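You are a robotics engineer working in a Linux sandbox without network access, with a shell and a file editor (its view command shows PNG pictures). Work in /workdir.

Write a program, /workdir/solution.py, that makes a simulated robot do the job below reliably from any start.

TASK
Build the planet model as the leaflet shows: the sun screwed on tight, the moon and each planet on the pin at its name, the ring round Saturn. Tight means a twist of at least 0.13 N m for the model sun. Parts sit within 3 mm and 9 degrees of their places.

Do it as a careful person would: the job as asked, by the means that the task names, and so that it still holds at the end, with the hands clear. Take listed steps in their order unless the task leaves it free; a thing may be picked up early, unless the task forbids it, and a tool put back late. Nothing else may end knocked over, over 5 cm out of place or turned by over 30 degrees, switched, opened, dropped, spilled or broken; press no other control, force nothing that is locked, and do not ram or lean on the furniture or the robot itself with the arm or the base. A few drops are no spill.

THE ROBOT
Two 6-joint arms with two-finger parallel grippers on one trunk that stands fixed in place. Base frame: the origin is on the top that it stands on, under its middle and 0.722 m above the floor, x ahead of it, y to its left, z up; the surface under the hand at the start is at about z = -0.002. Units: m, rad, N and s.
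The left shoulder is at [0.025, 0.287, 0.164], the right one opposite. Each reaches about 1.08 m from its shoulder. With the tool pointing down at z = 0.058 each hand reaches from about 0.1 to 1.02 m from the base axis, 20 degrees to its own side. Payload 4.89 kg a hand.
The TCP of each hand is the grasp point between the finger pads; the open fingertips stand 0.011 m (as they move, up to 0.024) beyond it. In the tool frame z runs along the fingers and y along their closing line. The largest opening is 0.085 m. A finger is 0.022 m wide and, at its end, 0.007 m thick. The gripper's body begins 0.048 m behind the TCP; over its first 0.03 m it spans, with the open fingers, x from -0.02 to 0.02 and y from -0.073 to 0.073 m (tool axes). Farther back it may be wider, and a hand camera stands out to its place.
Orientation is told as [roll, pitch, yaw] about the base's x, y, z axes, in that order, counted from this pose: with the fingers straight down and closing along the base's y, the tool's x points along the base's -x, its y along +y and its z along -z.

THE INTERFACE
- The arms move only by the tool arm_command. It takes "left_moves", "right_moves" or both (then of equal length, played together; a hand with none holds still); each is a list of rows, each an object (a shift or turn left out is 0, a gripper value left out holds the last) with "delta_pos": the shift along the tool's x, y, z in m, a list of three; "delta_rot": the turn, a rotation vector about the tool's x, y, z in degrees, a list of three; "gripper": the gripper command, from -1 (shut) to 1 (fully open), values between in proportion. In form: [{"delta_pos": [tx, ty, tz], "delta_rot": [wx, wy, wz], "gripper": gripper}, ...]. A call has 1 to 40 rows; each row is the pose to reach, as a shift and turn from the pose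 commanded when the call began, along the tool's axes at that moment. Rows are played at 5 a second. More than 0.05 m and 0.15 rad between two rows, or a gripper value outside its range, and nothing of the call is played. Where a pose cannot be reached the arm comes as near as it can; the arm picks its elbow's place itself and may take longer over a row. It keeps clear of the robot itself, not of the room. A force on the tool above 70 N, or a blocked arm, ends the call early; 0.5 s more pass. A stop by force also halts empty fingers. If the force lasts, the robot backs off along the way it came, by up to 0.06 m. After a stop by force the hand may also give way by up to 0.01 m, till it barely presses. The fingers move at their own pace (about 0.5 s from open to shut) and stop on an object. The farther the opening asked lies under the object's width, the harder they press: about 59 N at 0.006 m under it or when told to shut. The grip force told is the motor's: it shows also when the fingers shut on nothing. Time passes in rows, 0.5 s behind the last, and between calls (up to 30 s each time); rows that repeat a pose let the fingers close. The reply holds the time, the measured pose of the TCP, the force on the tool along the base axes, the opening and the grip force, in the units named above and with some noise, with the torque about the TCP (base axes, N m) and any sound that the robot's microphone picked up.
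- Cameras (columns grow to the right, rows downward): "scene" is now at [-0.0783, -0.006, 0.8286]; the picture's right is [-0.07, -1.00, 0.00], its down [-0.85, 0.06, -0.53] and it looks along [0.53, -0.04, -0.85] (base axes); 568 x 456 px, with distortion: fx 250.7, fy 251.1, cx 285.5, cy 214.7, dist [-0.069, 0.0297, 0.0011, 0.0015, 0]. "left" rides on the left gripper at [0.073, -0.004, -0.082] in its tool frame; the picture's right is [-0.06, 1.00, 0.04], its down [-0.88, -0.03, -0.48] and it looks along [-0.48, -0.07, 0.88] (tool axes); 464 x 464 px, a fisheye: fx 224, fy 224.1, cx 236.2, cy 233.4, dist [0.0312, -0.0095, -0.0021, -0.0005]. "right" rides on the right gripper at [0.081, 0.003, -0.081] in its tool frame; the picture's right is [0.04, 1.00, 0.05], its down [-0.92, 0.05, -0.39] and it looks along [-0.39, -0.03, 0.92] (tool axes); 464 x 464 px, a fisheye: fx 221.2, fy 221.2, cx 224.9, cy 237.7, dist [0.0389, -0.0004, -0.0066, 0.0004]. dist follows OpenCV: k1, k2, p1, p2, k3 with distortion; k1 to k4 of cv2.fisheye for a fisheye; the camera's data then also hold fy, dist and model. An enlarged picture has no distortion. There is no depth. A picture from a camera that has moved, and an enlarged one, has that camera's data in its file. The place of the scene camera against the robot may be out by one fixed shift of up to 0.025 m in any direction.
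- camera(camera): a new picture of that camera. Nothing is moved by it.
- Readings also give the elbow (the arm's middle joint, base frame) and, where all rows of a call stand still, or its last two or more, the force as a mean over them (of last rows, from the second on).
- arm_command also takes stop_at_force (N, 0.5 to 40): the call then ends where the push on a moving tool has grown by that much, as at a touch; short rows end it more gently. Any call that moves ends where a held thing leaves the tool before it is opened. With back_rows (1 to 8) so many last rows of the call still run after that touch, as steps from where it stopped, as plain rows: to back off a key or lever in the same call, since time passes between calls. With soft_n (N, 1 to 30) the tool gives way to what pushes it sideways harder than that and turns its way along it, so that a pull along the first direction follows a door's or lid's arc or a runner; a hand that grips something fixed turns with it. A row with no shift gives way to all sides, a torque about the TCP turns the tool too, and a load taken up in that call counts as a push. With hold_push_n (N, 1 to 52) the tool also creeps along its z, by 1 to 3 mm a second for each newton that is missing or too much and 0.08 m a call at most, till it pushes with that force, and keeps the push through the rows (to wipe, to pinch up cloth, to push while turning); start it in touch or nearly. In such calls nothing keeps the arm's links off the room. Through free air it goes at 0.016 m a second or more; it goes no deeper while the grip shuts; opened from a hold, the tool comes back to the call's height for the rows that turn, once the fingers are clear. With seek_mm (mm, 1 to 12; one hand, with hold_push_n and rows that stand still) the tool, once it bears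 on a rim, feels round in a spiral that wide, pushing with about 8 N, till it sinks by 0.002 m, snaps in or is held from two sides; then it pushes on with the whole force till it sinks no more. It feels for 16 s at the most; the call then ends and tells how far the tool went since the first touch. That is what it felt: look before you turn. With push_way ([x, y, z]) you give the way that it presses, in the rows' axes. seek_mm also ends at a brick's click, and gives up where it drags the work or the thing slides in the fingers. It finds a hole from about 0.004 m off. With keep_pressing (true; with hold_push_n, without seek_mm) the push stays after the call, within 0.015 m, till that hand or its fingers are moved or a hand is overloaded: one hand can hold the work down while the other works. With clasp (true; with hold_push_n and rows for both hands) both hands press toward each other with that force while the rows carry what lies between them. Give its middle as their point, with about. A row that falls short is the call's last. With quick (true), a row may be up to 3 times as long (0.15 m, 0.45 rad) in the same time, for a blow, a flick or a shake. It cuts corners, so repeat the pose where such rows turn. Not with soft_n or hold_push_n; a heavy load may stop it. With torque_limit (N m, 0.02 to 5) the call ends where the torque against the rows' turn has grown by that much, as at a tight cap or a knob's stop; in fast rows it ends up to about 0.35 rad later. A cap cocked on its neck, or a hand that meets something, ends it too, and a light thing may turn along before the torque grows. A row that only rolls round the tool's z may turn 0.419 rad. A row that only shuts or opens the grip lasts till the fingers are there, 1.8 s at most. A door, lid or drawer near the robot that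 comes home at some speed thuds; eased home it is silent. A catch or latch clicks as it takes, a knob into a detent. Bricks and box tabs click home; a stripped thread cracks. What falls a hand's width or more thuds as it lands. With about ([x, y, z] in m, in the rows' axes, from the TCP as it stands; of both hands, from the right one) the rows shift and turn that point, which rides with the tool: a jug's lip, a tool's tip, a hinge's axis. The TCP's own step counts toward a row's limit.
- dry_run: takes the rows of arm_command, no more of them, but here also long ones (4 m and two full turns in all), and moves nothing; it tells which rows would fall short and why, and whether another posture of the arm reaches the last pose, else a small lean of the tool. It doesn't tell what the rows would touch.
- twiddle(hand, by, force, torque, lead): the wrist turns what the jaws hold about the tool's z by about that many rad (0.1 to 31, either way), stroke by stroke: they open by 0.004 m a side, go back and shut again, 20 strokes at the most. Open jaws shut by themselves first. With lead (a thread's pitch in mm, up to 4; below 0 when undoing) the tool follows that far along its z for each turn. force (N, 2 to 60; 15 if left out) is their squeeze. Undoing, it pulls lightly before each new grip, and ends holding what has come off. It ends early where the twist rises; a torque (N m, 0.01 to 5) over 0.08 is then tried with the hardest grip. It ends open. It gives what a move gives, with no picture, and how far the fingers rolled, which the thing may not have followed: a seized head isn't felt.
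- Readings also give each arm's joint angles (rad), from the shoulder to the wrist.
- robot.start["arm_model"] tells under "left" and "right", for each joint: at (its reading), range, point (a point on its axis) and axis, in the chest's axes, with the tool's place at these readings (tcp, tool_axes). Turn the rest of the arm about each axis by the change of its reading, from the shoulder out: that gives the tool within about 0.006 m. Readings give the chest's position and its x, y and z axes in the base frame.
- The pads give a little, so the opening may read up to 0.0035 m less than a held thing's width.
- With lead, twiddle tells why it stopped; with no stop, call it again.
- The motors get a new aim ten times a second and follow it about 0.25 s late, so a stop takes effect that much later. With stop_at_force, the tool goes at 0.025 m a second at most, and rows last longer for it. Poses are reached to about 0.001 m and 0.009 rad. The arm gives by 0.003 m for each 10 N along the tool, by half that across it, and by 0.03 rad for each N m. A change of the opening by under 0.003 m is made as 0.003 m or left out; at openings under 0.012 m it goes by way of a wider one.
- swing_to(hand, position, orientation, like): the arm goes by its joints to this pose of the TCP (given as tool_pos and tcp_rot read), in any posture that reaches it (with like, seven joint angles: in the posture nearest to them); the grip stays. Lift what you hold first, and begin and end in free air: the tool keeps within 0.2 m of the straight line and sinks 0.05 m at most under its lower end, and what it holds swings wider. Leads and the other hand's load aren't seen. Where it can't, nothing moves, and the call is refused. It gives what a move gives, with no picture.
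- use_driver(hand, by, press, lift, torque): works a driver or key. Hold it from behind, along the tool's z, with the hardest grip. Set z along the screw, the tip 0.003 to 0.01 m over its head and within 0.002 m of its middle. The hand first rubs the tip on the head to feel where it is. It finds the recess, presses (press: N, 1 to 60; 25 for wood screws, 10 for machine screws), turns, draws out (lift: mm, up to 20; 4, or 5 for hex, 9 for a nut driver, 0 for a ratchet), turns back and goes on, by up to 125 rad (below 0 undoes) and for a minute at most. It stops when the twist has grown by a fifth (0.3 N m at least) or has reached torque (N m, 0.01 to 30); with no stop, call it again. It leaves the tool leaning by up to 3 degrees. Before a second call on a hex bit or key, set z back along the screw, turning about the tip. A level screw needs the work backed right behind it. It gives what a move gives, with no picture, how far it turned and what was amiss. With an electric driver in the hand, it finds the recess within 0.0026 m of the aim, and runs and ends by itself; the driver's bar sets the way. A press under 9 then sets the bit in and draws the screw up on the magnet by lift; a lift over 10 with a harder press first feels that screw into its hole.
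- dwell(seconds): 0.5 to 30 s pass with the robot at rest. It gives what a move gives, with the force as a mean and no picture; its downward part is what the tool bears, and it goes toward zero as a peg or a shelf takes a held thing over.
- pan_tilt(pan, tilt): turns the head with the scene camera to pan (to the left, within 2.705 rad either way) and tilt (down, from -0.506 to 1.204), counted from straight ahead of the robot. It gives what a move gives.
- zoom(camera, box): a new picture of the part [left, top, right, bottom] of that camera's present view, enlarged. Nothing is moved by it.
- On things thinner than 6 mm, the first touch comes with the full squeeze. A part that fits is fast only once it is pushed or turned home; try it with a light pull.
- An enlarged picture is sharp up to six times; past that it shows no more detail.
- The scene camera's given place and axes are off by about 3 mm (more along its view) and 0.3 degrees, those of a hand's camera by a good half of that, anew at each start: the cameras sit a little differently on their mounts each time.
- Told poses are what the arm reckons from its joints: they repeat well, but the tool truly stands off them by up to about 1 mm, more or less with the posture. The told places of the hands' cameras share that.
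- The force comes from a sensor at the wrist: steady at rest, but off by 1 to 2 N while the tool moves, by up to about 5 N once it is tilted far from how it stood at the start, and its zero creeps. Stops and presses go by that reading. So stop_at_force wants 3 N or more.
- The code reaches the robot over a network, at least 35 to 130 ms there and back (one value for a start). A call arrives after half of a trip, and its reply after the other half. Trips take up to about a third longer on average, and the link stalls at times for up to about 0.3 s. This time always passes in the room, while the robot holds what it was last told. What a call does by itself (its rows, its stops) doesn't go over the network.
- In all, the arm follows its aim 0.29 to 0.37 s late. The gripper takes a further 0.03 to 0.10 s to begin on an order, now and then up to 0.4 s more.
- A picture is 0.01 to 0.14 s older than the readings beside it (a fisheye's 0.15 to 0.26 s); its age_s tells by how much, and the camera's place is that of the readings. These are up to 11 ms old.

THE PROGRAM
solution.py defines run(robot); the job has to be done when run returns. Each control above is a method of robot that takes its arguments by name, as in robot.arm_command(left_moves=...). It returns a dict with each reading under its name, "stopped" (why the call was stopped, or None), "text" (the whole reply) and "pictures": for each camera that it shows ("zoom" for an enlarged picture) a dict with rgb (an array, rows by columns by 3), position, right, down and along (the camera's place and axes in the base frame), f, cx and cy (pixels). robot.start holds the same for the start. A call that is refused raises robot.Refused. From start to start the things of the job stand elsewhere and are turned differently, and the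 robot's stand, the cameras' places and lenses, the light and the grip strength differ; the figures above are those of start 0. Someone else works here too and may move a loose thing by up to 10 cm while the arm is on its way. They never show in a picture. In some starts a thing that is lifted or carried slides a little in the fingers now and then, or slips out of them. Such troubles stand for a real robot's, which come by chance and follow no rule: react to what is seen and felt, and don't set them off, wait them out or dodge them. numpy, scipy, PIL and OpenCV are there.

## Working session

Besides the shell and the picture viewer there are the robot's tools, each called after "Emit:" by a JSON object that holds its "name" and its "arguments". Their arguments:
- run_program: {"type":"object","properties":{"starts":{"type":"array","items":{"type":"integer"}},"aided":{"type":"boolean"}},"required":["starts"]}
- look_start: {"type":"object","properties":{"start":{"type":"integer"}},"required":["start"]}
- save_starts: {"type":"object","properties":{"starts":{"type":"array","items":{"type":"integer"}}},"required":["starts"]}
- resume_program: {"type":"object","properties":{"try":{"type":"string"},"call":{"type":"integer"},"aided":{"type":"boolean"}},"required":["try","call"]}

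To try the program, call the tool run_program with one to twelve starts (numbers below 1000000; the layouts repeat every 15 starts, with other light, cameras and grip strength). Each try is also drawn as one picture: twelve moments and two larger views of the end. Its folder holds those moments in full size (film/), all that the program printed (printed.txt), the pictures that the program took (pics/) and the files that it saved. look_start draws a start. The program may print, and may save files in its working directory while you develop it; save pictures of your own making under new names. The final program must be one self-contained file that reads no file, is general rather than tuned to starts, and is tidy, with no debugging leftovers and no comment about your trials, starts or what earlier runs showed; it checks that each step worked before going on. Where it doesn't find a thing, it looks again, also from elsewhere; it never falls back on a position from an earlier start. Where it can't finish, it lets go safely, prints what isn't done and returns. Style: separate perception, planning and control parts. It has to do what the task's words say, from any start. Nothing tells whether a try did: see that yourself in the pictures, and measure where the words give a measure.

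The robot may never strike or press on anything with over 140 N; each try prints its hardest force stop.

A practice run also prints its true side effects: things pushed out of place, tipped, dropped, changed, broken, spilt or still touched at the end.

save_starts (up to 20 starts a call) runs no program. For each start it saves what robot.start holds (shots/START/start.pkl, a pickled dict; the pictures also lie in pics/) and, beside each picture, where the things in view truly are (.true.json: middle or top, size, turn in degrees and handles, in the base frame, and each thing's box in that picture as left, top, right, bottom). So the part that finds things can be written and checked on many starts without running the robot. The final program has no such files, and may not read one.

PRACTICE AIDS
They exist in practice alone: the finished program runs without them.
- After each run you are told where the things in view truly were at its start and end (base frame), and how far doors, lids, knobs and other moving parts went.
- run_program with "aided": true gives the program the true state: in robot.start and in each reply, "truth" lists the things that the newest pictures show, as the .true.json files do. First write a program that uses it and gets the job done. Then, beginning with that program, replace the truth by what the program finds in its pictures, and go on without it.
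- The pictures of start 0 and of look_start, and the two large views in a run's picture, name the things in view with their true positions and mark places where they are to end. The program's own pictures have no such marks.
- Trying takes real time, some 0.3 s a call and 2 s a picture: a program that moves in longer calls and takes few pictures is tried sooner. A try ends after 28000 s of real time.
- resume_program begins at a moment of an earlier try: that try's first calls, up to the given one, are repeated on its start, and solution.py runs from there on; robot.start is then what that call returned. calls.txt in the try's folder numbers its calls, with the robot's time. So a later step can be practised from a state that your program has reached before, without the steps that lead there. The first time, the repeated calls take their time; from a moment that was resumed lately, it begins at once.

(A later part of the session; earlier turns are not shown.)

```bash
cd /workdir && ls && wc -l src/*.py && cat mk.sh && cat src/a_head.py src/b_kit.py
```

```text
__pycache__
dev
lay
mk.sh
mont.py
pics
runs
shots
solution.py
src
src_v1
start0
tl.py
  213 src/a_head.py
  260 src/b_kit.py
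   82 src/c_hand.py
  165 src/d_view.py
  107 src/e_base.py
  143 src/f_parts.py
  290 src/g_plan.py
  140 src/h_control.py
  349 src/i_job.py
 1749 total
cd /workdir; cat src/[a-z]_*.py dev/trace.py $1 > solution.py; python3 -m py_compile solution.py
"""Builds the planet model that the leaflet shows.

The left arm does the work and looks with its own camera. The right arm is drawn back, since its
upper arm would push the leaflet if it reached out. For far parts the left hand leans outward.

Layout of this file: geometry, the kit, the hand, perception, planning, control, the job.
"""
from dataclasses import astuple, dataclass, field, replace
from functools import cached_property, lru_cache
from itertools import product

import cv2
import numpy as np
from scipy.ndimage import gaussian_filter1d, map_coordinates
from scipy.spatial.transform import Rotation

# ======================================================================================
# Geometry
# ======================================================================================

MM = 1e-3
UP = np.array([0.0, 0.0, 1.0])
LEVEL = np.array([1.0, 1.0, 0.0])
FINGERS_DOWN = np.diag([-1.0, 1.0, -1.0])


class Trouble(Exception):
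    """A step did not go as it should."""


def norm(vectors):
    return np.linalg.norm(vectors, axis=-1)


def unit(vectors):
    return vectors / np.maximum(norm(vectors), 1e-12)[..., None]


def wrap(angle):
    return (angle + np.pi) % (2 * np.pi) - np.pi


def heading(angle):
    """Level unit vector(s) at that angle from the x axis."""
    return np.stack([np.cos(angle), np.sin(angle), np.zeros_like(angle, float)], -1)


def bearing(vector):
    return np.arctan2(vector[1], vector[0])


def turn(rotation_vector):
    return cv2.Rodrigues(np.asarray(rotation_vector, float))[0]


def rotation_vector(matrix):
    return Rotation.from_matrix(matrix).as_rotvec()


def turn_between(start, end):
    """Rotation vector of the shortest turn from one unit vector to another."""
    across = np.cross(start, end)
    return unit(across) * np.arctan2(norm(across), start @ end)


def slant(axis):
    """The angle between unit vector(s) and the upright."""
    return np.arccos(np.clip(axis[..., 2], -1, 1))


def spheres(centres, radius):
    """Spheres as rows of x, y, z and radius."""
    return np.c_[centres, np.full(len(centres), radius)]


def grid(centre, span, step):
    """Points of a level square grid that lie within span of the centre."""
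    ticks = step * np.arange(-int(span / step), int(span / step) + 1)
    offsets = np.stack(np.meshgrid(ticks, ticks, [0.0]), -1).reshape(-1, 3)
    return centre + offsets[norm(offsets) <= span]


def directions(count):
    """Unit vectors spread evenly over the sphere."""
    heights = np.linspace(1, -1, count)[:, None]
    return np.sqrt(1 - heights ** 2) * heading(2.4 * np.arange(count)) + heights * UP


@dataclass(frozen=True)
class Pose:
    """A pose of the TCP: fingers down, turned by yaw, then tipped by the rotation vector lean."""
    pos: np.ndarray
    yaw: float
    lean: np.ndarray = field(default_factory=lambda: np.zeros(3))

    @classmethod
    def of(cls, pos, axes, yaw_near=0.0):
        lean = turn_between(-UP, axes[:, 2])
        yaw = bearing(-turn(-lean) @ axes[:, 0])
        return cls(np.asarray(pos, float), yaw_near + wrap(yaw - yaw_near), lean)

    @cached_property
    def axes(self):
        return turn(self.lean) @ turn(self.yaw * UP) @ FINGERS_DOWN

    def moved(self, shift):
        return replace(self, pos=self.pos + shift)

    def to_room(self, points):
        return self.pos + points @ self.axes.T

    def to_tool(self, points):
        return (points - self.pos) @ self.axes

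    def placing(self, tool_point, room_point):
        """The pose with these axes that puts a point of the tool at a point of the room."""
        return self.moved(room_point - self.to_room(tool_point))

    def steps_to(self, goal, stride, swing=0.13):
        """Poses on the straight way to the goal, at most stride and swing apart."""
        turning = abs(goal.yaw - self.yaw) + norm(goal.lean - self.lean)
        count = int(max(norm(goal.pos - self.pos) / stride, turning / swing)) + 1
        return [Pose(self.pos + share * (goal.pos - self.pos),
                     self.yaw + share * (goal.yaw - self.yaw),
                     self.lean + share * (goal.lean - self.lean))
                for share in np.arange(1, count + 1) / count]


@dataclass(frozen=True)
class Slab:
    """A level rectangle: the top of the board or of the model's base."""
    centre: np.ndarray
    yaw: float
    size: np.ndarray

    def to_room(self, points):
        return self.centre + np.asarray(points) @ turn(self.yaw * UP).T

    def to_slab(self, points):
        return (points - self.centre) @ turn(self.yaw * UP)

    def beyond(self, points):
        """How far points lie outside the rectangle, seen from above; below zero inside it."""
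        return (np.abs(self.to_slab(points)[..., :2]) - self.size / 2).max(-1)


@dataclass(frozen=True)
class Contour:
    """Points on the edges of a thing, the edges' directions, and which of the points can be seen.

    Those marked as drawn lie on a thin bright line instead of a step. Leading array axes count
    places at which the thing is tried.
    """
    points: np.ndarray
    tangents: np.ndarray
    shown: np.ndarray
    drawn: np.ndarray

    @classmethod
    def of(cls, points, tangents):
        everywhere = np.ones(points.shape[:-1], bool)
        return cls(points, np.broadcast_to(tangents, points.shape), everywhere, ~everywhere)

    @classmethod
    def circle(cls, centre, radius, axis, count):
        first = unit(np.cross(axis, (0.8, 0.6, -0.1)))[..., None, :]
        second = np.cross(axis[..., None, :], first)
        angles = np.linspace(0, 2 * np.pi, count, endpoint=False)[:, None]
        spokes = np.cos(angles) * first + np.sin(angles) * second
        return cls.of(centre[..., None, :] + np.asarray(radius)[..., None, None] * spokes,
                      np.cos(angles) * second - np.sin(angles) * first)

    @classmethod
    def lower_rim(cls, centre, radius, axis, eye, count):
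        """The half of a cylinder's lower rim that faces the eye."""
        rim = cls.circle(centre, radius, axis, count)
        return rim.only(((rim.points - centre[..., None, :]) * (eye - rim.points)).sum(-1) > 0)

    @classmethod
    def segment(cls, start, end, count):
        return cls.of(np.linspace(start, end, count, axis=-2), unit(end - start)[..., None, :])

    @classmethod
    def sphere(cls, centre, radius, eye, count):
        sine = radius / norm(eye - centre)
        return cls.circle(centre + (eye - centre) * np.asarray(sine ** 2)[..., None],
                          radius * np.sqrt(1 - sine ** 2), unit(eye - centre), count)

    @classmethod
    def cylinder(cls, top, radius, length, axis, eye, count):
        """The rim of a cylinder's top and its two flanks."""
        side = radius * unit(np.cross(axis, eye - top))
        flanks = (cls.segment(top + side, top + side - length * axis, count // 2)
                  + cls.segment(top - side, top - side - length * axis, count // 2))
        aslant = np.asarray(norm(np.cross(axis, eye - top)) > 3 * radius)[..., None]
        return cls.circle(top, radius, axis, count) + flanks.only(aslant)

    def only(self, shown):
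        return replace(self, shown=self.shown & shown)

    def behind(self, centre, radius, eye):
        """Which of the points a sphere hides from the eye."""
        sight = unit(eye - self.points)
        offset = centre[..., None, :] - self.points
        return ((offset * sight).sum(-1) > 0) & (norm(np.cross(offset, sight)) < radius)

    def __add__(self, other):
        return Contour(np.concatenate([self.points, other.points], -2),
                       np.concatenate([self.tangents, other.tangents], -2),
                       np.concatenate([self.shown, other.shown], -1),
                       np.concatenate([self.drawn, other.drawn], -1))


# ======================================================================================
# The kit, at its nominal size; the size of the one at hand is measured on its base
# ======================================================================================

BOARD_SIZE = np.array([800, 320]) * MM
BOARD_HEIGHT = 9 * MM
BASE_SIZE = np.array([330, 180]) * MM
BASE_HEIGHT = 20 * MM
POST_SITES = {"sun": (-123, 0), "Mercury": (-75, -45), "Venus": (-53, 48), "Earth": (-21, -30),
              "moon": (8, -68), "Mars": (3, 45)}
HOLE_SITES = {"Jupiter": (43, -40), "Saturn": (73, 45), "Uranus": (111, -45), "Neptune": (140, 30)}
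SITES = {name: np.array([*site, 0]) * MM for name, site in {**POST_SITES, **HOLE_SITES}.items()}
POST_HEIGHT, POST_RADIUS, SUN_POST_RADIUS = 18 * MM, 4.4 * MM, 8 * MM
PIN_HEIGHT, PIN_RADIUS, STUD_RADIUS = 9 * MM, 2.5 * MM, 4 * MM
HOLE_DEPTH, HOLE_RADIUS = 15 * MM, 6.25 * MM
THREAD_PITCH = 1.25 * MM


@dataclass(frozen=True)
class Form:
    """The shape of a part, measured from its centre: the point of its axis where it is gripped."""
    radius: float
    foot: float     # from the centre down to the underside
    rack: float     # height of the underside over the board while the part waits there

    def scaled(self, scale):
        return type(self)(*(scale * length for length in astuple(self)))

    def bared(self):
        """The shape as it shows when it stands in no hole."""
        return self

    def height(self, axis):
        """How high the centre lies over a level floor when the axis points this way."""
        return self.foot * abs(axis[2]) + self.radius * norm(axis * LEVEL)

    def resting_axes(self):
        """The axes with which to look for the part after a fall."""
        return [UP]

    @property
    def width(self):
        return 2 * self.radius

    @property
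    def extent(self):
        """The radius that a picture from above has to cover."""
        return max(self.width / 2, 0.7 * self.foot)


@dataclass(frozen=True)
class Ball(Form):
    """A sphere with a small flat underneath, in which the hole for the pin lies."""
    engagement = PIN_HEIGHT

    def height(self, axis):
        past_flat = slant(axis) - np.arccos(self.foot / self.radius)
        return self.radius * np.cos(min(past_flat, 0.0))

    def contour(self, centre, axis, eye, count):
        outline = Contour.sphere(centre, self.radius, eye, count)
        return outline.only((centre[..., None, :] - outline.points) @ axis < self.foot)

    def face(self, centre, axis, eye):
        """Points at which the eye sees the part's colour."""
        return (Contour.sphere(centre, 0.35 * self.radius, eye, 4)
                + Contour.sphere(centre, 0.7 * self.radius, eye, 7)).points

    def bulk(self, centre, axis):
        """Spheres, as rows of x, y, z and radius, that fill the part."""
        return spheres([centre], self.width / 2)

    def rack_bulk(self, spot, along):
        """Spheres that fill what the part waits on at this spot of the board."""
        return spheres([spot + self.rack * UP], self.rack)


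@dataclass(frozen=True)
class FlangedBall(Ball):
    """A ball with a ledge just under its equator, on which the ring comes to lie."""
    flange: float
    ledge: float    # from the centre down to the top of the flange, which is as thick

    @property
    def width(self):
        return 2 * self.flange

    @property
    def shelf(self):
        """From the centre up to where the next part lies."""
        return -self.ledge

    def height(self, axis):
        return max(super().height(axis),
                   self.flange * norm(axis * LEVEL) + 1.5 * self.ledge * axis[2])

    def resting_axes(self):
        return directions(60)

    def contour(self, centre, axis, eye, count):
        dome = Contour.sphere(centre, self.radius, eye, count)
        rim = (Contour.circle(centre - self.ledge * axis, self.flange, axis, count)
               + Contour.lower_rim(centre - 2 * self.ledge * axis, self.flange, axis, eye, count))
        return (dome.only((centre[..., None, :] - dome.points) @ axis < self.ledge)
                + rim.only(~rim.behind(centre, self.radius, eye)))


@dataclass(frozen=True)
class Rod(Form):
    """A round rod with a pin on its shoulder."""
    neck: float = 10 * MM   # from the centre up to the shoulder
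    pin_radius: float = PIN_RADIUS
    pin_height: float = PIN_HEIGHT
    sunk: float = HOLE_DEPTH
    engagement = HOLE_DEPTH

    @property
    def shelf(self):
        return self.neck

    def bared(self):
        return replace(self, sunk=0.0)

    def resting_axes(self):
        return [UP, *heading(np.radians(np.arange(0, 360, 7.5)))]

    def contour(self, centre, axis, eye, count):
        shoulder = centre + self.neck * axis
        bare = self.neck + self.foot - self.sunk
        end = Contour.lower_rim(shoulder - bare * axis, 0.92 * self.radius, axis, eye, count)
        return (Contour.cylinder(shoulder, self.radius, bare, axis, eye, count)
                + end.only(self.sunk == 0)
                + pin_contour(shoulder, self.pin_radius, self.pin_height, axis, eye, count // 3))

    def face(self, centre, axis, eye):
        return np.linspace(centre + self.neck * axis / 2, centre - self.foot * axis / 2, 7, axis=-2)

    def bulk(self, centre, axis):
        heights = np.linspace(self.radius / 2 - self.foot, self.neck + self.pin_height / 2, 9)
        return spheres(centre + heights[:, None] * axis, 1.1 * self.radius)

    def rack_bulk(self, spot, along):
        offsets = np.array([-9, 0, 9])[:, None] * MM * along
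        return spheres(spot + offsets + 7 * MM * UP, 15 * MM)


@dataclass(frozen=True)
class Ring(Form):
    """A flat ring."""
    bore: float
    engagement = 14 * MM

    def contour(self, centre, axis, eye, count):
        top = centre + self.foot * axis
        return (Contour.circle(top, self.radius, axis, count)
                + Contour.circle(top, self.bore, axis, count))

    def face(self, centre, axis, eye):
        return Contour.circle(centre + self.foot * axis, (self.radius + self.bore) / 2, axis,
                              11).points

    def bulk(self, centre, axis):
        middle = Contour.circle(centre, (self.radius + self.bore) / 2, axis, 16)
        return spheres(middle.points, (self.radius - self.bore) / 2)

    def rack_bulk(self, spot, along):
        return spheres(grid(spot + self.rack / 2 * UP, self.bore, 9 * MM), self.rack)


def pin_contour(shoulder, radius, height, axis, eye, count):
    """The flanks of a pin, up to where its tip tapers."""
    side = radius * unit(np.cross(axis, eye - shoulder))
    low, high = shoulder + 0.15 * height * axis, shoulder + 0.75 * height * axis
    return (Contour.segment(low + side, high + side, count // 2)
            + Contour.segment(low - side, high - side, count // 2))


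@dataclass(eq=False)
class Part:
    """A part of the model, and what is known of where it is."""
    name: str
    site: str
    form: Form
    colour: tuple
    centre: np.ndarray = None
    axis: np.ndarray = field(default_factory=lambda: UP)
    doubtful: bool = False      # it may have moved since it was last seen
    mounted: bool = False

    @property
    def screwed(self):
        return self.name == "sun"

    def bulk(self):
        return self.form.bulk(self.centre, self.axis)


def kit_parts(scale):
    """The parts in the order of the leaflet's steps."""
    def ball(name, radius, foot, colour, rack=7):
        return Part(name, name, Ball(radius, foot, rack).scaled(scale * MM), colour)

    def rod(site, foot):
        return Part(f"the rod of {site}", site, Rod(6 * MM, foot * MM, 3 * MM).scaled(scale),
                    (150, 105, 45))

    return [ball("sun", 27, 24, (225, 165, 25), rack=0),
            ball("Mercury", 9.25, 7.75, (125, 122, 120)),
            ball("Venus", 12.5, 11, (210, 185, 135)),
            ball("Earth", 13.5, 11.9, (45, 100, 165)),
            ball("moon", 8, 5.8, (205, 205, 205)),
            ball("Mars", 11, 9.35, (200, 80, 40)),
            rod("Jupiter", 65), rod("Saturn", 65), rod("Uranus", 38), rod("Neptune", 38),
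            ball("Jupiter", 23.5, 20.9, (200, 160, 105)),
            Part("Saturn", "Saturn", FlangedBall(19, 16.9, 7, 21.9, 2).scaled(scale * MM),
                 (225, 200, 120)),
            ball("Uranus", 15.5, 13.8, (115, 205, 195)),
            ball("Neptune", 15, 13.3, (85, 70, 200)),
            Part("the ring", "Saturn", Ring(28.75, 2, 8, 19.5).scaled(scale * MM), (225, 190, 65))]


class Base(Slab):
    """The top of the model's base, with its orbits, posts and holes."""

    @property
    def scale(self):
        return self.size[0] / BASE_SIZE[0]

    def site(self, name, height=0.0):
        """The point at a nominal height over the place that bears this name."""
        return self.to_room(self.scale * (SITES[name] + height * UP))

    def contour(self, eye, taken=()):
        """What shows of the base, but for the posts and holes at the sites that are taken."""
        corners = self.to_room(np.array([(1, 1, 0), (-1, 1, 0), (-1, -1, 0), (1, -1, 0)])
                               * np.r_[self.size / 2, 0])
        pieces = [Contour.segment(start, end, 40).only(np.cross(end - start, eye - start)[2] > 0)
                  for start, end in zip(corners, np.roll(corners, -1, 0))]
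        for name in SITES:
            if name not in ("sun", "moon"):
                radius = norm(self.site(name) - self.site("sun"))
                count = int(norm(SITES[name] - SITES["sun"]) / MM)
                orbit = Contour.circle(self.site("sun"), radius, UP, count)
                pieces.append(replace(orbit, drawn=orbit.shown)
                              .only(self.beyond(orbit.points) < -5 * MM))
            if name not in taken:
                pieces.append(self.site_contour(name, eye, 16))
        return sum(pieces[1:], pieces[0])

    def site_contour(self, name, eye, count):
        if name in HOLE_SITES:
            return Contour.circle(self.site(name), self.scale * HOLE_RADIUS, UP, 2 * count)
        post, pin = (SUN_POST_RADIUS, STUD_RADIUS) if name == "sun" else (POST_RADIUS, PIN_RADIUS)
        shoulder = self.site(name, POST_HEIGHT)
        return (Contour.cylinder(shoulder, self.scale * post, self.scale * POST_HEIGHT, UP, eye,
                                 count)
                + pin_contour(shoulder, self.scale * pin, self.scale * PIN_HEIGHT, UP, eye,
                              count // 2))
```

```bash
cd /workdir && cat src/c_hand.py src/d_view.py src/e_base.py
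```

```text
# ======================================================================================
# The hand
# ======================================================================================

FULL_OPENING = 85 * MM
PAD_WIDTH = 22 * MM


def fingertip_reach(opening):
    """How far the fingertips stand beyond the TCP; they swing out as the jaws close."""
    link, spread = 57.5 * MM, 37 * MM - (FULL_OPENING - opening) / 2
    return np.sqrt(link ** 2 - spread ** 2) - 33 * MM


class HandShape:
    """The gripper and its camera at one opening, as convex prisms along the tool's x."""

    def __init__(self, opening, lens):
        self.opening = opening
        pad, tip = opening / 2 / MM, fingertip_reach(opening) / MM
        knuckle_y = np.interp(pad, [0, 10, 25, 42.5], [60, 64, 68, 70])
        knuckle_z = np.interp(pad, [0, 10, 25, 42.5], [-64, -69, -77, -88])
        finger = [(pad, tip), (pad + 7.5, tip), (pad + 14, tip - 5), (pad + 14, tip - 38),
                  (pad, tip - 38)]
        inner_link = [(pad, tip - 42), (pad + 7, tip - 37), (pad + 14, tip - 42), (20, -82),
                      (6, -80)]
        outer_link = [(pad + 7, tip - 35), (pad + 16, tip - 36), (pad + 32, tip - 47),
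                      (knuckle_y, knuckle_z + 3), (knuckle_y, knuckle_z - 7), (30, -90)]
        prisms = [(-width, width, np.array(outline) * (side, 1)) for side in (-1, 1)
                  for width, outline in ((11, finger), (19.5, inner_link), (14.5, outer_link))]
        x, y, z = lens / MM
        boxes = [(-20, 20, -22, 22, -90, -50),
                 (-20, 20, -43, 43, -250, -74),
                 (-31, 31, -31, 31, -250, -86),
                 (-39, 39, -22, 22, -250, -86),
                 (-55, 55, -55, 55, -300, -190),
                 (-55, -30, -19, 19, -122, -80),
                 (x - 17, x + 24, y - 18, y + 18, z - 36, z + 4),
                 (30, x, y - 9, y + 9, z - 45, z - 5)]
        prisms += [(x0, x1, np.array([(y0, z0), (y1, z0), (y1, z1), (y0, z1)]))
                   for x0, x1, y0, y1, z0, z1 in boxes]
        self.prisms = [(x0 * MM, x1 * MM, cv2.convexHull(np.float32(outline))[:, 0] * MM)
                       for x0, x1, outline in prisms]
        self.blocks = [np.array([(x, *corner) for x in (x0, x1) for corner in outline])
                       for x0, x1, outline in self.prisms]
        self.in_sight = [np.maximum(corners, (-1, -1, -0.1)) for corners in self.blocks[:8]]


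class HandSweep:
    """The space that the hand takes up while its jaws open from a width by a gap."""
    CELL = 2 * MM
    LOW, HIGH = np.array([-84, -100, -200]) * MM, np.array([134, 100, 54]) * MM

    def __init__(self, width, gap, lens):
        shapes = [HandShape(opening, lens) for opening in (width, width + gap)]
        self.prisms = shapes[0].prisms + shapes[1].prisms
        self.corners = np.unique(np.vstack(shapes[0].blocks + shapes[1].blocks), axis=0)

    @cached_property
    def _distances(self):
        x, y, z = (np.float32(np.arange(low, high + MM, self.CELL))
                   for low, high in zip(self.LOW, self.HIGH))
        section = np.stack(np.meshgrid(y, z, indexing="ij"), -1)
        nearest = np.float32(np.inf)
        for x0, x1, outline in self.prisms:
            sides = np.roll(outline, -1, 0) - outline
            offsets = section[..., None, :] - outline
            share = np.clip((offsets * sides).sum(-1) / (sides * sides).sum(-1), 0, 1)
            outside = (sides[:, 0] * offsets[..., 1] < sides[:, 1] * offsets[..., 0]).any(-1)
            across = outside * norm(offsets - share[..., None] * sides).min(-1)
            along = x - np.clip(x, x0, x1)
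            nearest = np.minimum(nearest, across ** 2 + along[:, None, None] ** 2)
        return np.sqrt(nearest)

    def distance(self, points):
        """How far points, given in the tool's frame, are from the hand."""
        within = np.clip(points, self.LOW, self.HIGH)
        cells = (within - self.LOW) / self.CELL
        return np.hypot(map_coordinates(self._distances, cells.T, order=1, mode="nearest"),
                        norm(points - within))


# ======================================================================================
# Perception: pictures, and fitting shapes to their edges
# ======================================================================================

@dataclass(frozen=True)
class Lens:
    """A pinhole camera; its axes are the picture's right, its down and the way it looks."""
    pos: np.ndarray
    axes: np.ndarray
    focus: float
    middle: np.ndarray

    @classmethod
    def of(cls, picture):
        axes = np.array([picture["right"], picture["down"], picture["along"]]).T
        return cls(np.array(picture["position"]), Rotation.from_matrix(axes).as_matrix(),
                   picture["f"], np.array([picture["cx"], picture["cy"]]))

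    def remounted(self, error):
        """The camera after a small shift and turn in its own axes."""
        return replace(self, pos=self.pos + self.axes @ error[:3], axes=self.axes @ turn(error[3:]))

    def project(self, points):
        local = (points - self.pos) @ self.axes
        return self.middle + self.focus * local[..., :2] / np.maximum(local[..., 2:], MM)

    def grain(self, points):
        """The length that one pixel spans at these points."""
        return np.maximum((points - self.pos) @ self.axes[:, 2], MM) / self.focus

    def trace(self, contour):
        """The contour's pixels and its normals in the picture."""
        pixels = self.project(contour.points)
        along = unit(self.project(contour.points + 0.1 * MM * contour.tangents) - pixels)
        return pixels, along[..., ::-1] * (1, -1)


TONE_MIX = np.float32([[0.2, 0.2, 0.2], [1, -1, 0], [0, -1, 1]]).T
DARK_LEVEL = 8


def tones(rgb):
    """Colours as brightness and two hues, on a log scale, so that shade changes only the first."""
    return np.log(np.float32(rgb) + DARK_LEVEL) @ TONE_MIX


def lookup(image, pixels):
    """The image's values at the nearest pixels."""
    columns = np.clip(pixels[..., 0] + 0.5, 0, image.shape[1] - 1).astype(int)
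    rows = np.clip(pixels[..., 1] + 0.5, 0, image.shape[0] - 1).astype(int)
    return image[rows, columns]


def resample(image, pixels):
    return cv2.remap(image, np.float32(pixels), None, cv2.INTER_LINEAR)


class View:
    """A picture of the hand's camera, and what the hand and some known spheres hide in it."""

    def __init__(self, rgb, lens, pose, hand, hiding):
        self.lens, self.pose, self.hand = lens, pose, hand
        self.colours = cv2.GaussianBlur(np.float32(rgb), (0, 0), 0.8)
        self.tones = tones(self.colours)
        self._edge_fields = {}
        self.by_hand = np.zeros(rgb.shape[:2], np.uint8)
        margin = int(4 * MM / lens.grain(pose.pos)) + 1
        for corners in hand.in_sight:
            hull = cv2.convexHull(np.int32(lens.project(pose.to_room(corners))))
            cv2.fillConvexPoly(self.by_hand, hull, 1)
            cv2.polylines(self.by_hand, [hull], True, 1, margin)
        self.free_range = np.full(rgb.shape[:2], np.inf, np.float32)
        for sphere in sorted(hiding, key=lambda sphere: -norm(sphere[:3] - lens.pos)):
            if (sphere[:3] - lens.pos) @ lens.axes[:, 2] > 2 * sphere[3]:
                outline = Contour.sphere(sphere[:3], sphere[3] + MM, lens.pos, 20).points
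                cv2.fillConvexPoly(self.free_range, np.int32(lens.project(outline)),
                                   norm(sphere[:3] - lens.pos))

    def shows(self, points, pixels):
        local = self.pose.to_tool(points)
        between_pads = (norm(local) < 45 * MM) & (abs(local[..., 1]) < self.hand.opening / 2 - MM)
        inside = (pixels > 4).all(-1) & (pixels < np.array(self.by_hand.shape[::-1]) - 5).all(-1)
        return (inside & (between_pads | (lookup(self.by_hand, pixels) == 0))
                & (norm(points - self.lens.pos) < lookup(self.free_range, pixels)))

    def edge_field(self, blur):
        """For each pixel, the doubled direction of the edge there, up to 1 long if it is clear."""
        blur = max(1, round(blur))
        if blur not in self._edge_fields:
            dy, dx = np.gradient(cv2.GaussianBlur(self.tones, (0, 0), blur), axis=(0, 1))
            doubled = np.stack([(dx * dx - dy * dy).sum(-1), (2 * dx * dy).sum(-1)], -1)
            power = (dx * dx + dy * dy).sum(-1, keepdims=True)
            self._edge_fields[blur] = doubled / (power + (0.035 / blur) ** 2)
        return self._edge_fields[blur]

    def snap(self, contour, pixels, normals, reach):
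        """How far along each normal the clearest edge within reach lies; nan if there is none."""
        grain = self.lens.grain(contour.points)
        limit = np.maximum(reach / grain, 2.0)
        span = np.median(limit) * 1.3 + 6
        steps = np.arange(-span, span, 0.5)
        colours = resample(self.colours, pixels[:, None] + steps[:, None] * normals[:, None])
        profiles = colours / (colours.mean(1, keepdims=True) + DARK_LEVEL) @ TONE_MIX
        strength = norm(gaussian_filter1d(profiles, 1.5, axis=1, order=1))
        if contour.drawn.any():
            stroke = max(1.5, 0.8 * MM / np.median(grain))
            slope = gaussian_filter1d(profiles[contour.drawn, :, 0], stroke, axis=1, order=1)
            strength[contour.drawn] = -3 * stroke * np.gradient(slope, axis=1)
        before, peak, after = strength[:, :-2], strength[:, 1:-1], strength[:, 2:]
        away = np.abs(steps[1:-1]) / limit[:, None]
        merit = peak * (1 - 0.6 * away) * ((peak > before) & (peak >= after) & (away <= 1))
        best = np.arange(len(pixels)), merit.argmax(1)
        before, peak, after = before[best], peak[best], after[best]
        shift = steps[1:-1][best[1]] + 0.25 * (after - before) / (2 * peak - before - after + 1e-9)
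        return np.where(merit[best] > 0.008, shift, np.nan)


@dataclass(frozen=True)
class Fit:
    values: np.ndarray
    support: float      # share of the contour in sight that lies on edges
    count: int          # number of contour points in sight


def fit_edges(views, model, guess, spread, reaches):
    """Adjust a model's values till its contours lie on the edges in the views.

    model(values, view) gives a lens and a contour; spread tells how far each value may stray from
    the guess; reaches are the ever smaller distances within which edges are sought.
    """
    def pixels_at(values, view, shown):
        lens, contour = model(values, view)
        return lens.project(contour.points[shown])

    guess, spread = np.asarray(guess, float), np.asarray(spread, float)
    strayed = np.zeros(len(guess))
    for reach in reaches:
        values, gaps, slopes, grains = guess + spread * strayed, [], [], []
        for view in views:
            lens, contour = model(values, view)
            shown = contour.shown & view.shows(contour.points, lens.project(contour.points))
            if shown.sum() < 5:
                continue
            contour = Contour(*(array[shown] for array in astuple(contour)))
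            pixels, normals = lens.trace(contour)
            grain = lens.grain(contour.points)
            grains.append(grain)
            gaps.append(grain * view.snap(contour, pixels, normals, reach))
            moves = [pixels_at(values + nudge, view, shown) - pixels
                     for nudge in np.diag(spread / 100)]
            slopes.append(100 * (grain * (moves * normals).sum(-1)).T)
        if not gaps:
            return Fit(values, 0.0, 0)
        gaps, slopes = np.nan_to_num(np.concatenate(gaps), nan=1.0), np.concatenate(slopes)
        step, noise = np.zeros(len(guess)), max(reach / 4, 0.2 * MM)
        for softness in (4, 2, 1, 1, 1):
            misses = (gaps - slopes @ step) / (softness * noise)
            weighted = slopes.T / (1 + misses ** 2) ** 1.5 / (2 * noise) ** 2
            step = np.linalg.solve(weighted @ slopes + np.eye(len(guess)),
                                   weighted @ gaps - strayed)
        strayed = strayed + step
    hits = np.abs(gaps - slopes @ step) < 0.3 * MM + 0.8 * np.concatenate(grains)
    return Fit(guess + spread * strayed, hits.mean(), len(hits))


# ======================================================================================
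# Perception: the board and the model's base
# ======================================================================================

PLAN_STEP = 4 * MM


def plan_hues(views, centre, span):
    """The two hues on a level square round the centre, as a map; nan where no view shows it."""
    ticks = np.arange(-span, span + PLAN_STEP / 2, PLAN_STEP)
    points = centre + np.stack(np.meshgrid(ticks, ticks, [0.0]), -1)[:, :, 0]
    hues = np.full((len(ticks), len(ticks), 2), np.nan, np.float32)
    for view in views:
        pixels = view.lens.project(points)
        shown = view.shows(points, pixels)
        hues[shown] = resample(view.tones, pixels)[shown][:, 1:]
    return hues


def greenness(hues):
    """1 for the board's green, -1 for what is redder or bluer, 0 for what is not seen."""
    return np.nan_to_num(np.tanh(-(hues + (0.12, -0.03)).max(-1) / 0.06))


def blueness(hues):
    return np.nan_to_num(np.tanh(hues[..., 1] / 0.15))


def best_rectangle(inner, outer, centre, size):
    """The rectangle that scores best on the inner map, with a rim that does on the outer map."""
    def total(image, box):
        return cv2.boxFilter(image, -1, tuple(box), normalize=False, borderType=cv2.BORDER_CONSTANT)

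    box = np.round(size / PLAN_STEP / 2).astype(int) * 2 + 1
    framed = box + 12
    middle, found = (len(inner) - 1) / 2, []
    for degrees in range(0, 180, 2):
        swivel = cv2.getRotationMatrix2D((middle, middle), degrees, 1)
        within, around = (cv2.warpAffine(image, swivel, image.shape) for image in (inner, outer))
        score = (total(within, box) / box.prod()
                 + (total(around, framed) - total(around, box)) / (framed.prod() - box.prod()))
        _, merit, _, (column, row) = cv2.minMaxLoc(score)
        slab = Slab(centre, np.radians(degrees), size)
        shift = PLAN_STEP * np.array([column - middle, row - middle, 0])
        found.append((merit, replace(slab, centre=slab.to_room(shift))))
    return max(found, key=lambda entry: entry[0])[1]


def spot_base(views, near):
    """The base, roughly and either way round: a bluish rectangle on green."""
    centre = near * LEVEL + BASE_HEIGHT * UP
    hues = plan_hues(views, centre, 0.5)
    slab = best_rectangle(blueness(hues), greenness(hues), centre, 0.97 * BASE_SIZE)
    return Base(slab.centre, slab.yaw, slab.size)


def find_board(views, base):
    centre = base.centre - base.scale * BASE_HEIGHT * UP
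    green = greenness(plan_hues(views, centre, 0.56))
    return best_rectangle(green, -green, centre, base.scale * BOARD_SIZE)


def base_from(values):
    return Base(values[:3], values[3], values[4] * BASE_SIZE)


def recognise_base(views, rough):
    """The base as its edges and orbits show it, or None if they are not there."""
    def model(values, view):
        return view.lens, base_from(values).contour(view.lens.pos)

    def edges_alone(values, view):
        contour = base_from(values).contour(view.lens.pos, SITES)
        return view.lens, contour.only(~contour.drawn)

    spread = [0.02, 0.02, 0.01, 0.1, 0.05]
    outline = fit_edges(views, edges_alone, [*rough.centre, rough.yaw, rough.scale], spread,
                        np.array([16, 10, 5]) * MM).values
    fits = [fit_edges(views, model, outline + [0, 0, 0, flip, 0], spread,
                      np.array([6, 4, 2]) * MM) for flip in (0, np.pi)]
    best = max(fits, key=lambda fit: fit.support)
    return base_from(best.values) if best.support > 0.6 else None


def calibrate(views, base):
    """The base, and the error of the camera's mount, from views of the base from all round."""
    def model(values, view):
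        return view.lens.remounted(values[5:]), base_from(values).contour(view.lens.pos)

    fit = fit_edges(views, model, [*base.centre, base.yaw, base.scale, *np.zeros(6)],
                    [0.01, 0.01, 0.01, 0.05, 0.05, *[0.6 * MM] * 3, *[0.002] * 3],
                    np.array([7, 5, 3, 2, 1, 1]) * MM)
    if fit.support < 0.6:
        raise Trouble("the views of the base do not agree")
    return base_from(fit.values), fit.values[5:]


def track_base(views, base):
    """The base after a small shift, or None if it is not there."""
    def model(values, view):
        return view.lens, base_from(values).contour(view.lens.pos)

    fit = fit_edges(views, model, [*base.centre, base.yaw, base.scale],
                    [3 * MM, 3 * MM, 0, 0.01, 0], np.array([6, 4, 2, 1, 0.6]) * MM)
    return base_from(fit.values) if fit.support > 0.5 else None
```

```bash
cd /workdir && cat src/f_parts.py
```

```text
# ======================================================================================
# Perception: the parts
# ======================================================================================

CONVINCING = 0.55   # the least merit of a sighting


@dataclass(frozen=True)
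class Sighting:
    centre: np.ndarray
    axis: np.ndarray
    merit: float


@dataclass(frozen=True)
class Play:
    """How far a fit may shift a part along three axes, and swing it about them."""
    shift: tuple
    swing: tuple
    axes: np.ndarray = field(default_factory=lambda: np.eye(3))


def colour_mismatch(views, part, centres, axis):
    """How unlike the part's hue the views are at these places; about 1 is as much as may be."""
    wanted = tones(part.colour)[1:]
    along = unit(wanted)
    leeway = np.array([0.17, 0.17]) + norm(wanted) * np.array([0.7, 0.2])
    total, count = np.zeros(len(centres)), np.zeros(len(centres))
    for view in views:
        seen = view.shows(centres, view.lens.project(centres))
        face = part.form.face(centres[seen], axis, view.lens.pos)
        gaps = lookup(view.tones, view.lens.project(face))[..., 1:] - wanted
        gaps = np.stack([gaps @ along, gaps @ (along[::-1] * (1, -1))], -1)
        total[seen] += np.median(norm(gaps / leeway), -1)
        count += seen
    return np.where(count > 0, total / np.maximum(count, 1), np.inf)


def edge_match(views, form, centres, axis, step):
    """How well edges run along the form's contour at these places, up to 1."""
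    total, count = np.zeros(len(centres)), 6
    for view in views:
        contour = form.contour(centres, axis, view.lens.pos, 18)
        pixels, normals = view.lens.trace(contour)
        shown = contour.shown & view.shows(contour.points, pixels)
        if shown.any():
            blur = 0.5 * step / np.median(view.lens.grain(contour.points[shown]))
            across, down = np.moveaxis(normals, -1, 0)
            doubled = np.stack([across * across - down * down, 2 * across * down], -1)
            total += ((lookup(view.edge_field(blur), pixels) * doubled).sum(-1) * shown).sum(-1)
            count = count + shown.sum(-1)
    return total / count


def likely_places(views, part, centres, axis, step):
    """The few of these places at which the views look most like the part, with their scores."""
    scores = np.full(len(centres), -np.inf)
    for batch in np.array_split(np.arange(len(centres)), len(centres) // 2000 + 1):
        mismatch = colour_mismatch(views, part, centres[batch], axis)
        batch, mismatch = batch[mismatch < 1.4], mismatch[mismatch < 1.4]
        scores[batch] = edge_match(views, part.form, centres[batch], axis, step) - 0.15 * mismatch
    places = []
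    while len(places) < 4 and np.isfinite(scores).any():
        places.append(Sighting(centres[scores.argmax()], axis, scores.max()))
        scores[norm(centres - places[-1].centre) < 3 * step] = -np.inf
    return places


def measure(views, part, guess, step, play):
    """Fit the part to the edges round a guess that is good to about a step."""
    def placed(values):
        return guess.centre + play.axes @ values[:3], turn(play.axes @ values[3:6]) @ guess.axis

    def model(values, view):
        return view.lens, part.form.scaled(values[6]).contour(*placed(values), view.lens.pos, 48)

    fit = fit_edges(views, model, [*np.zeros(6), 1], [*play.shift, *play.swing, 0.006],
                    [1.3 * step + 0.5 * MM, step, 0.7 * MM, 0.6 * MM])
    centre, axis = placed(fit.values)
    mismatch = colour_mismatch(views, part, centre[None], axis)[0]
    merit = fit.support * fit.count / (fit.count + 4) - 0.4 * max(0.0, mismatch - 0.7)
    return Sighting(centre, axis, merit)


def find_part(views, part, trials, step, play):
    """The best sighting of the part, or None if there is no good one.

    trials are pairs of centres, a step apart, and an axis.
    """
    guesses = [guess for centres, axis in trials
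               for guess in likely_places(views, part, centres, axis, step)]
    guesses.sort(key=lambda guess: -guess.merit)
    sightings = [measure(views, part, guess, step, play) for guess in guesses[:5]]
    best = max(sightings, key=lambda sighting: sighting.merit, default=None)
    return best if best and best.merit > CONVINCING else None


def find_near(views, part, span, rise):
    """The part within span of where it is thought to be, at a height that is good to a rise."""
    return find_part(views, part, [(grid(part.centre, span, MM), part.axis)], MM,
                     Play((3 * MM, 3 * MM, rise), (0.01, 0.01, 0.01)))


def find_racked(views, part, spots):
    """The part standing upright in a rack at one of these spots."""
    return find_part(views, part, [(spots + (part.form.rack + part.form.foot) * UP, UP)], 2 * MM,
                     Play((6 * MM, 6 * MM, 0.3 * MM), (0.01, 0.01, 0.01)))


def find_fallen(views, part, spots):
    """The part lying in any way at one of these spots."""
    form = part.form.bared()
    trials = ((spots + form.height(axis) * UP, axis) for axis in form.resting_axes())
    return find_part(views, replace(part, form=form), trials, 2.5 * MM,
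                     Play((6 * MM, 6 * MM, 3 * MM), (0.1, 0.1, 0.1)))


def find_lie(views, part):
    seen = measure(views, replace(part, form=part.form.bared()), part, 2 * MM,
                   Play((3 * MM, 3 * MM, 3 * MM), (0.1, 0.1, 0.1)))
    return seen if seen.merit > CONVINCING else None


def find_held(view, part):
    """The part between the pads, where it may have slid or swung since it was gripped.

    A slide along the line of sight does not show.
    """
    jaws, sight = view.pose.axes[:, 1], unit(part.centre - view.lens.pos)
    across = unit(np.cross(jaws, sight))
    part = replace(part, form=part.form.bared())
    sway = 0.0 if isinstance(part.form, Ball) else 0.03
    play = Play((2 * MM, 0.15 * MM, 0), (0, sway, 0), np.c_[across, jaws, sight])
    centres = part.centre + np.arange(-8, 9)[:, None] * MM * across
    swings = np.radians(np.arange(-24, 25, 3)) if sway else [0.0]
    slid = find_part([view], part, [(centres, turn(swing * jaws) @ part.axis) for swing in swings],
                     MM, play)
    kept = measure([view], part, part, MM, play)
    if slid and slid.merit > max(kept.merit + 0.15, 0.75):
        return slid
    return kept if kept.merit > CONVINCING else None
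```

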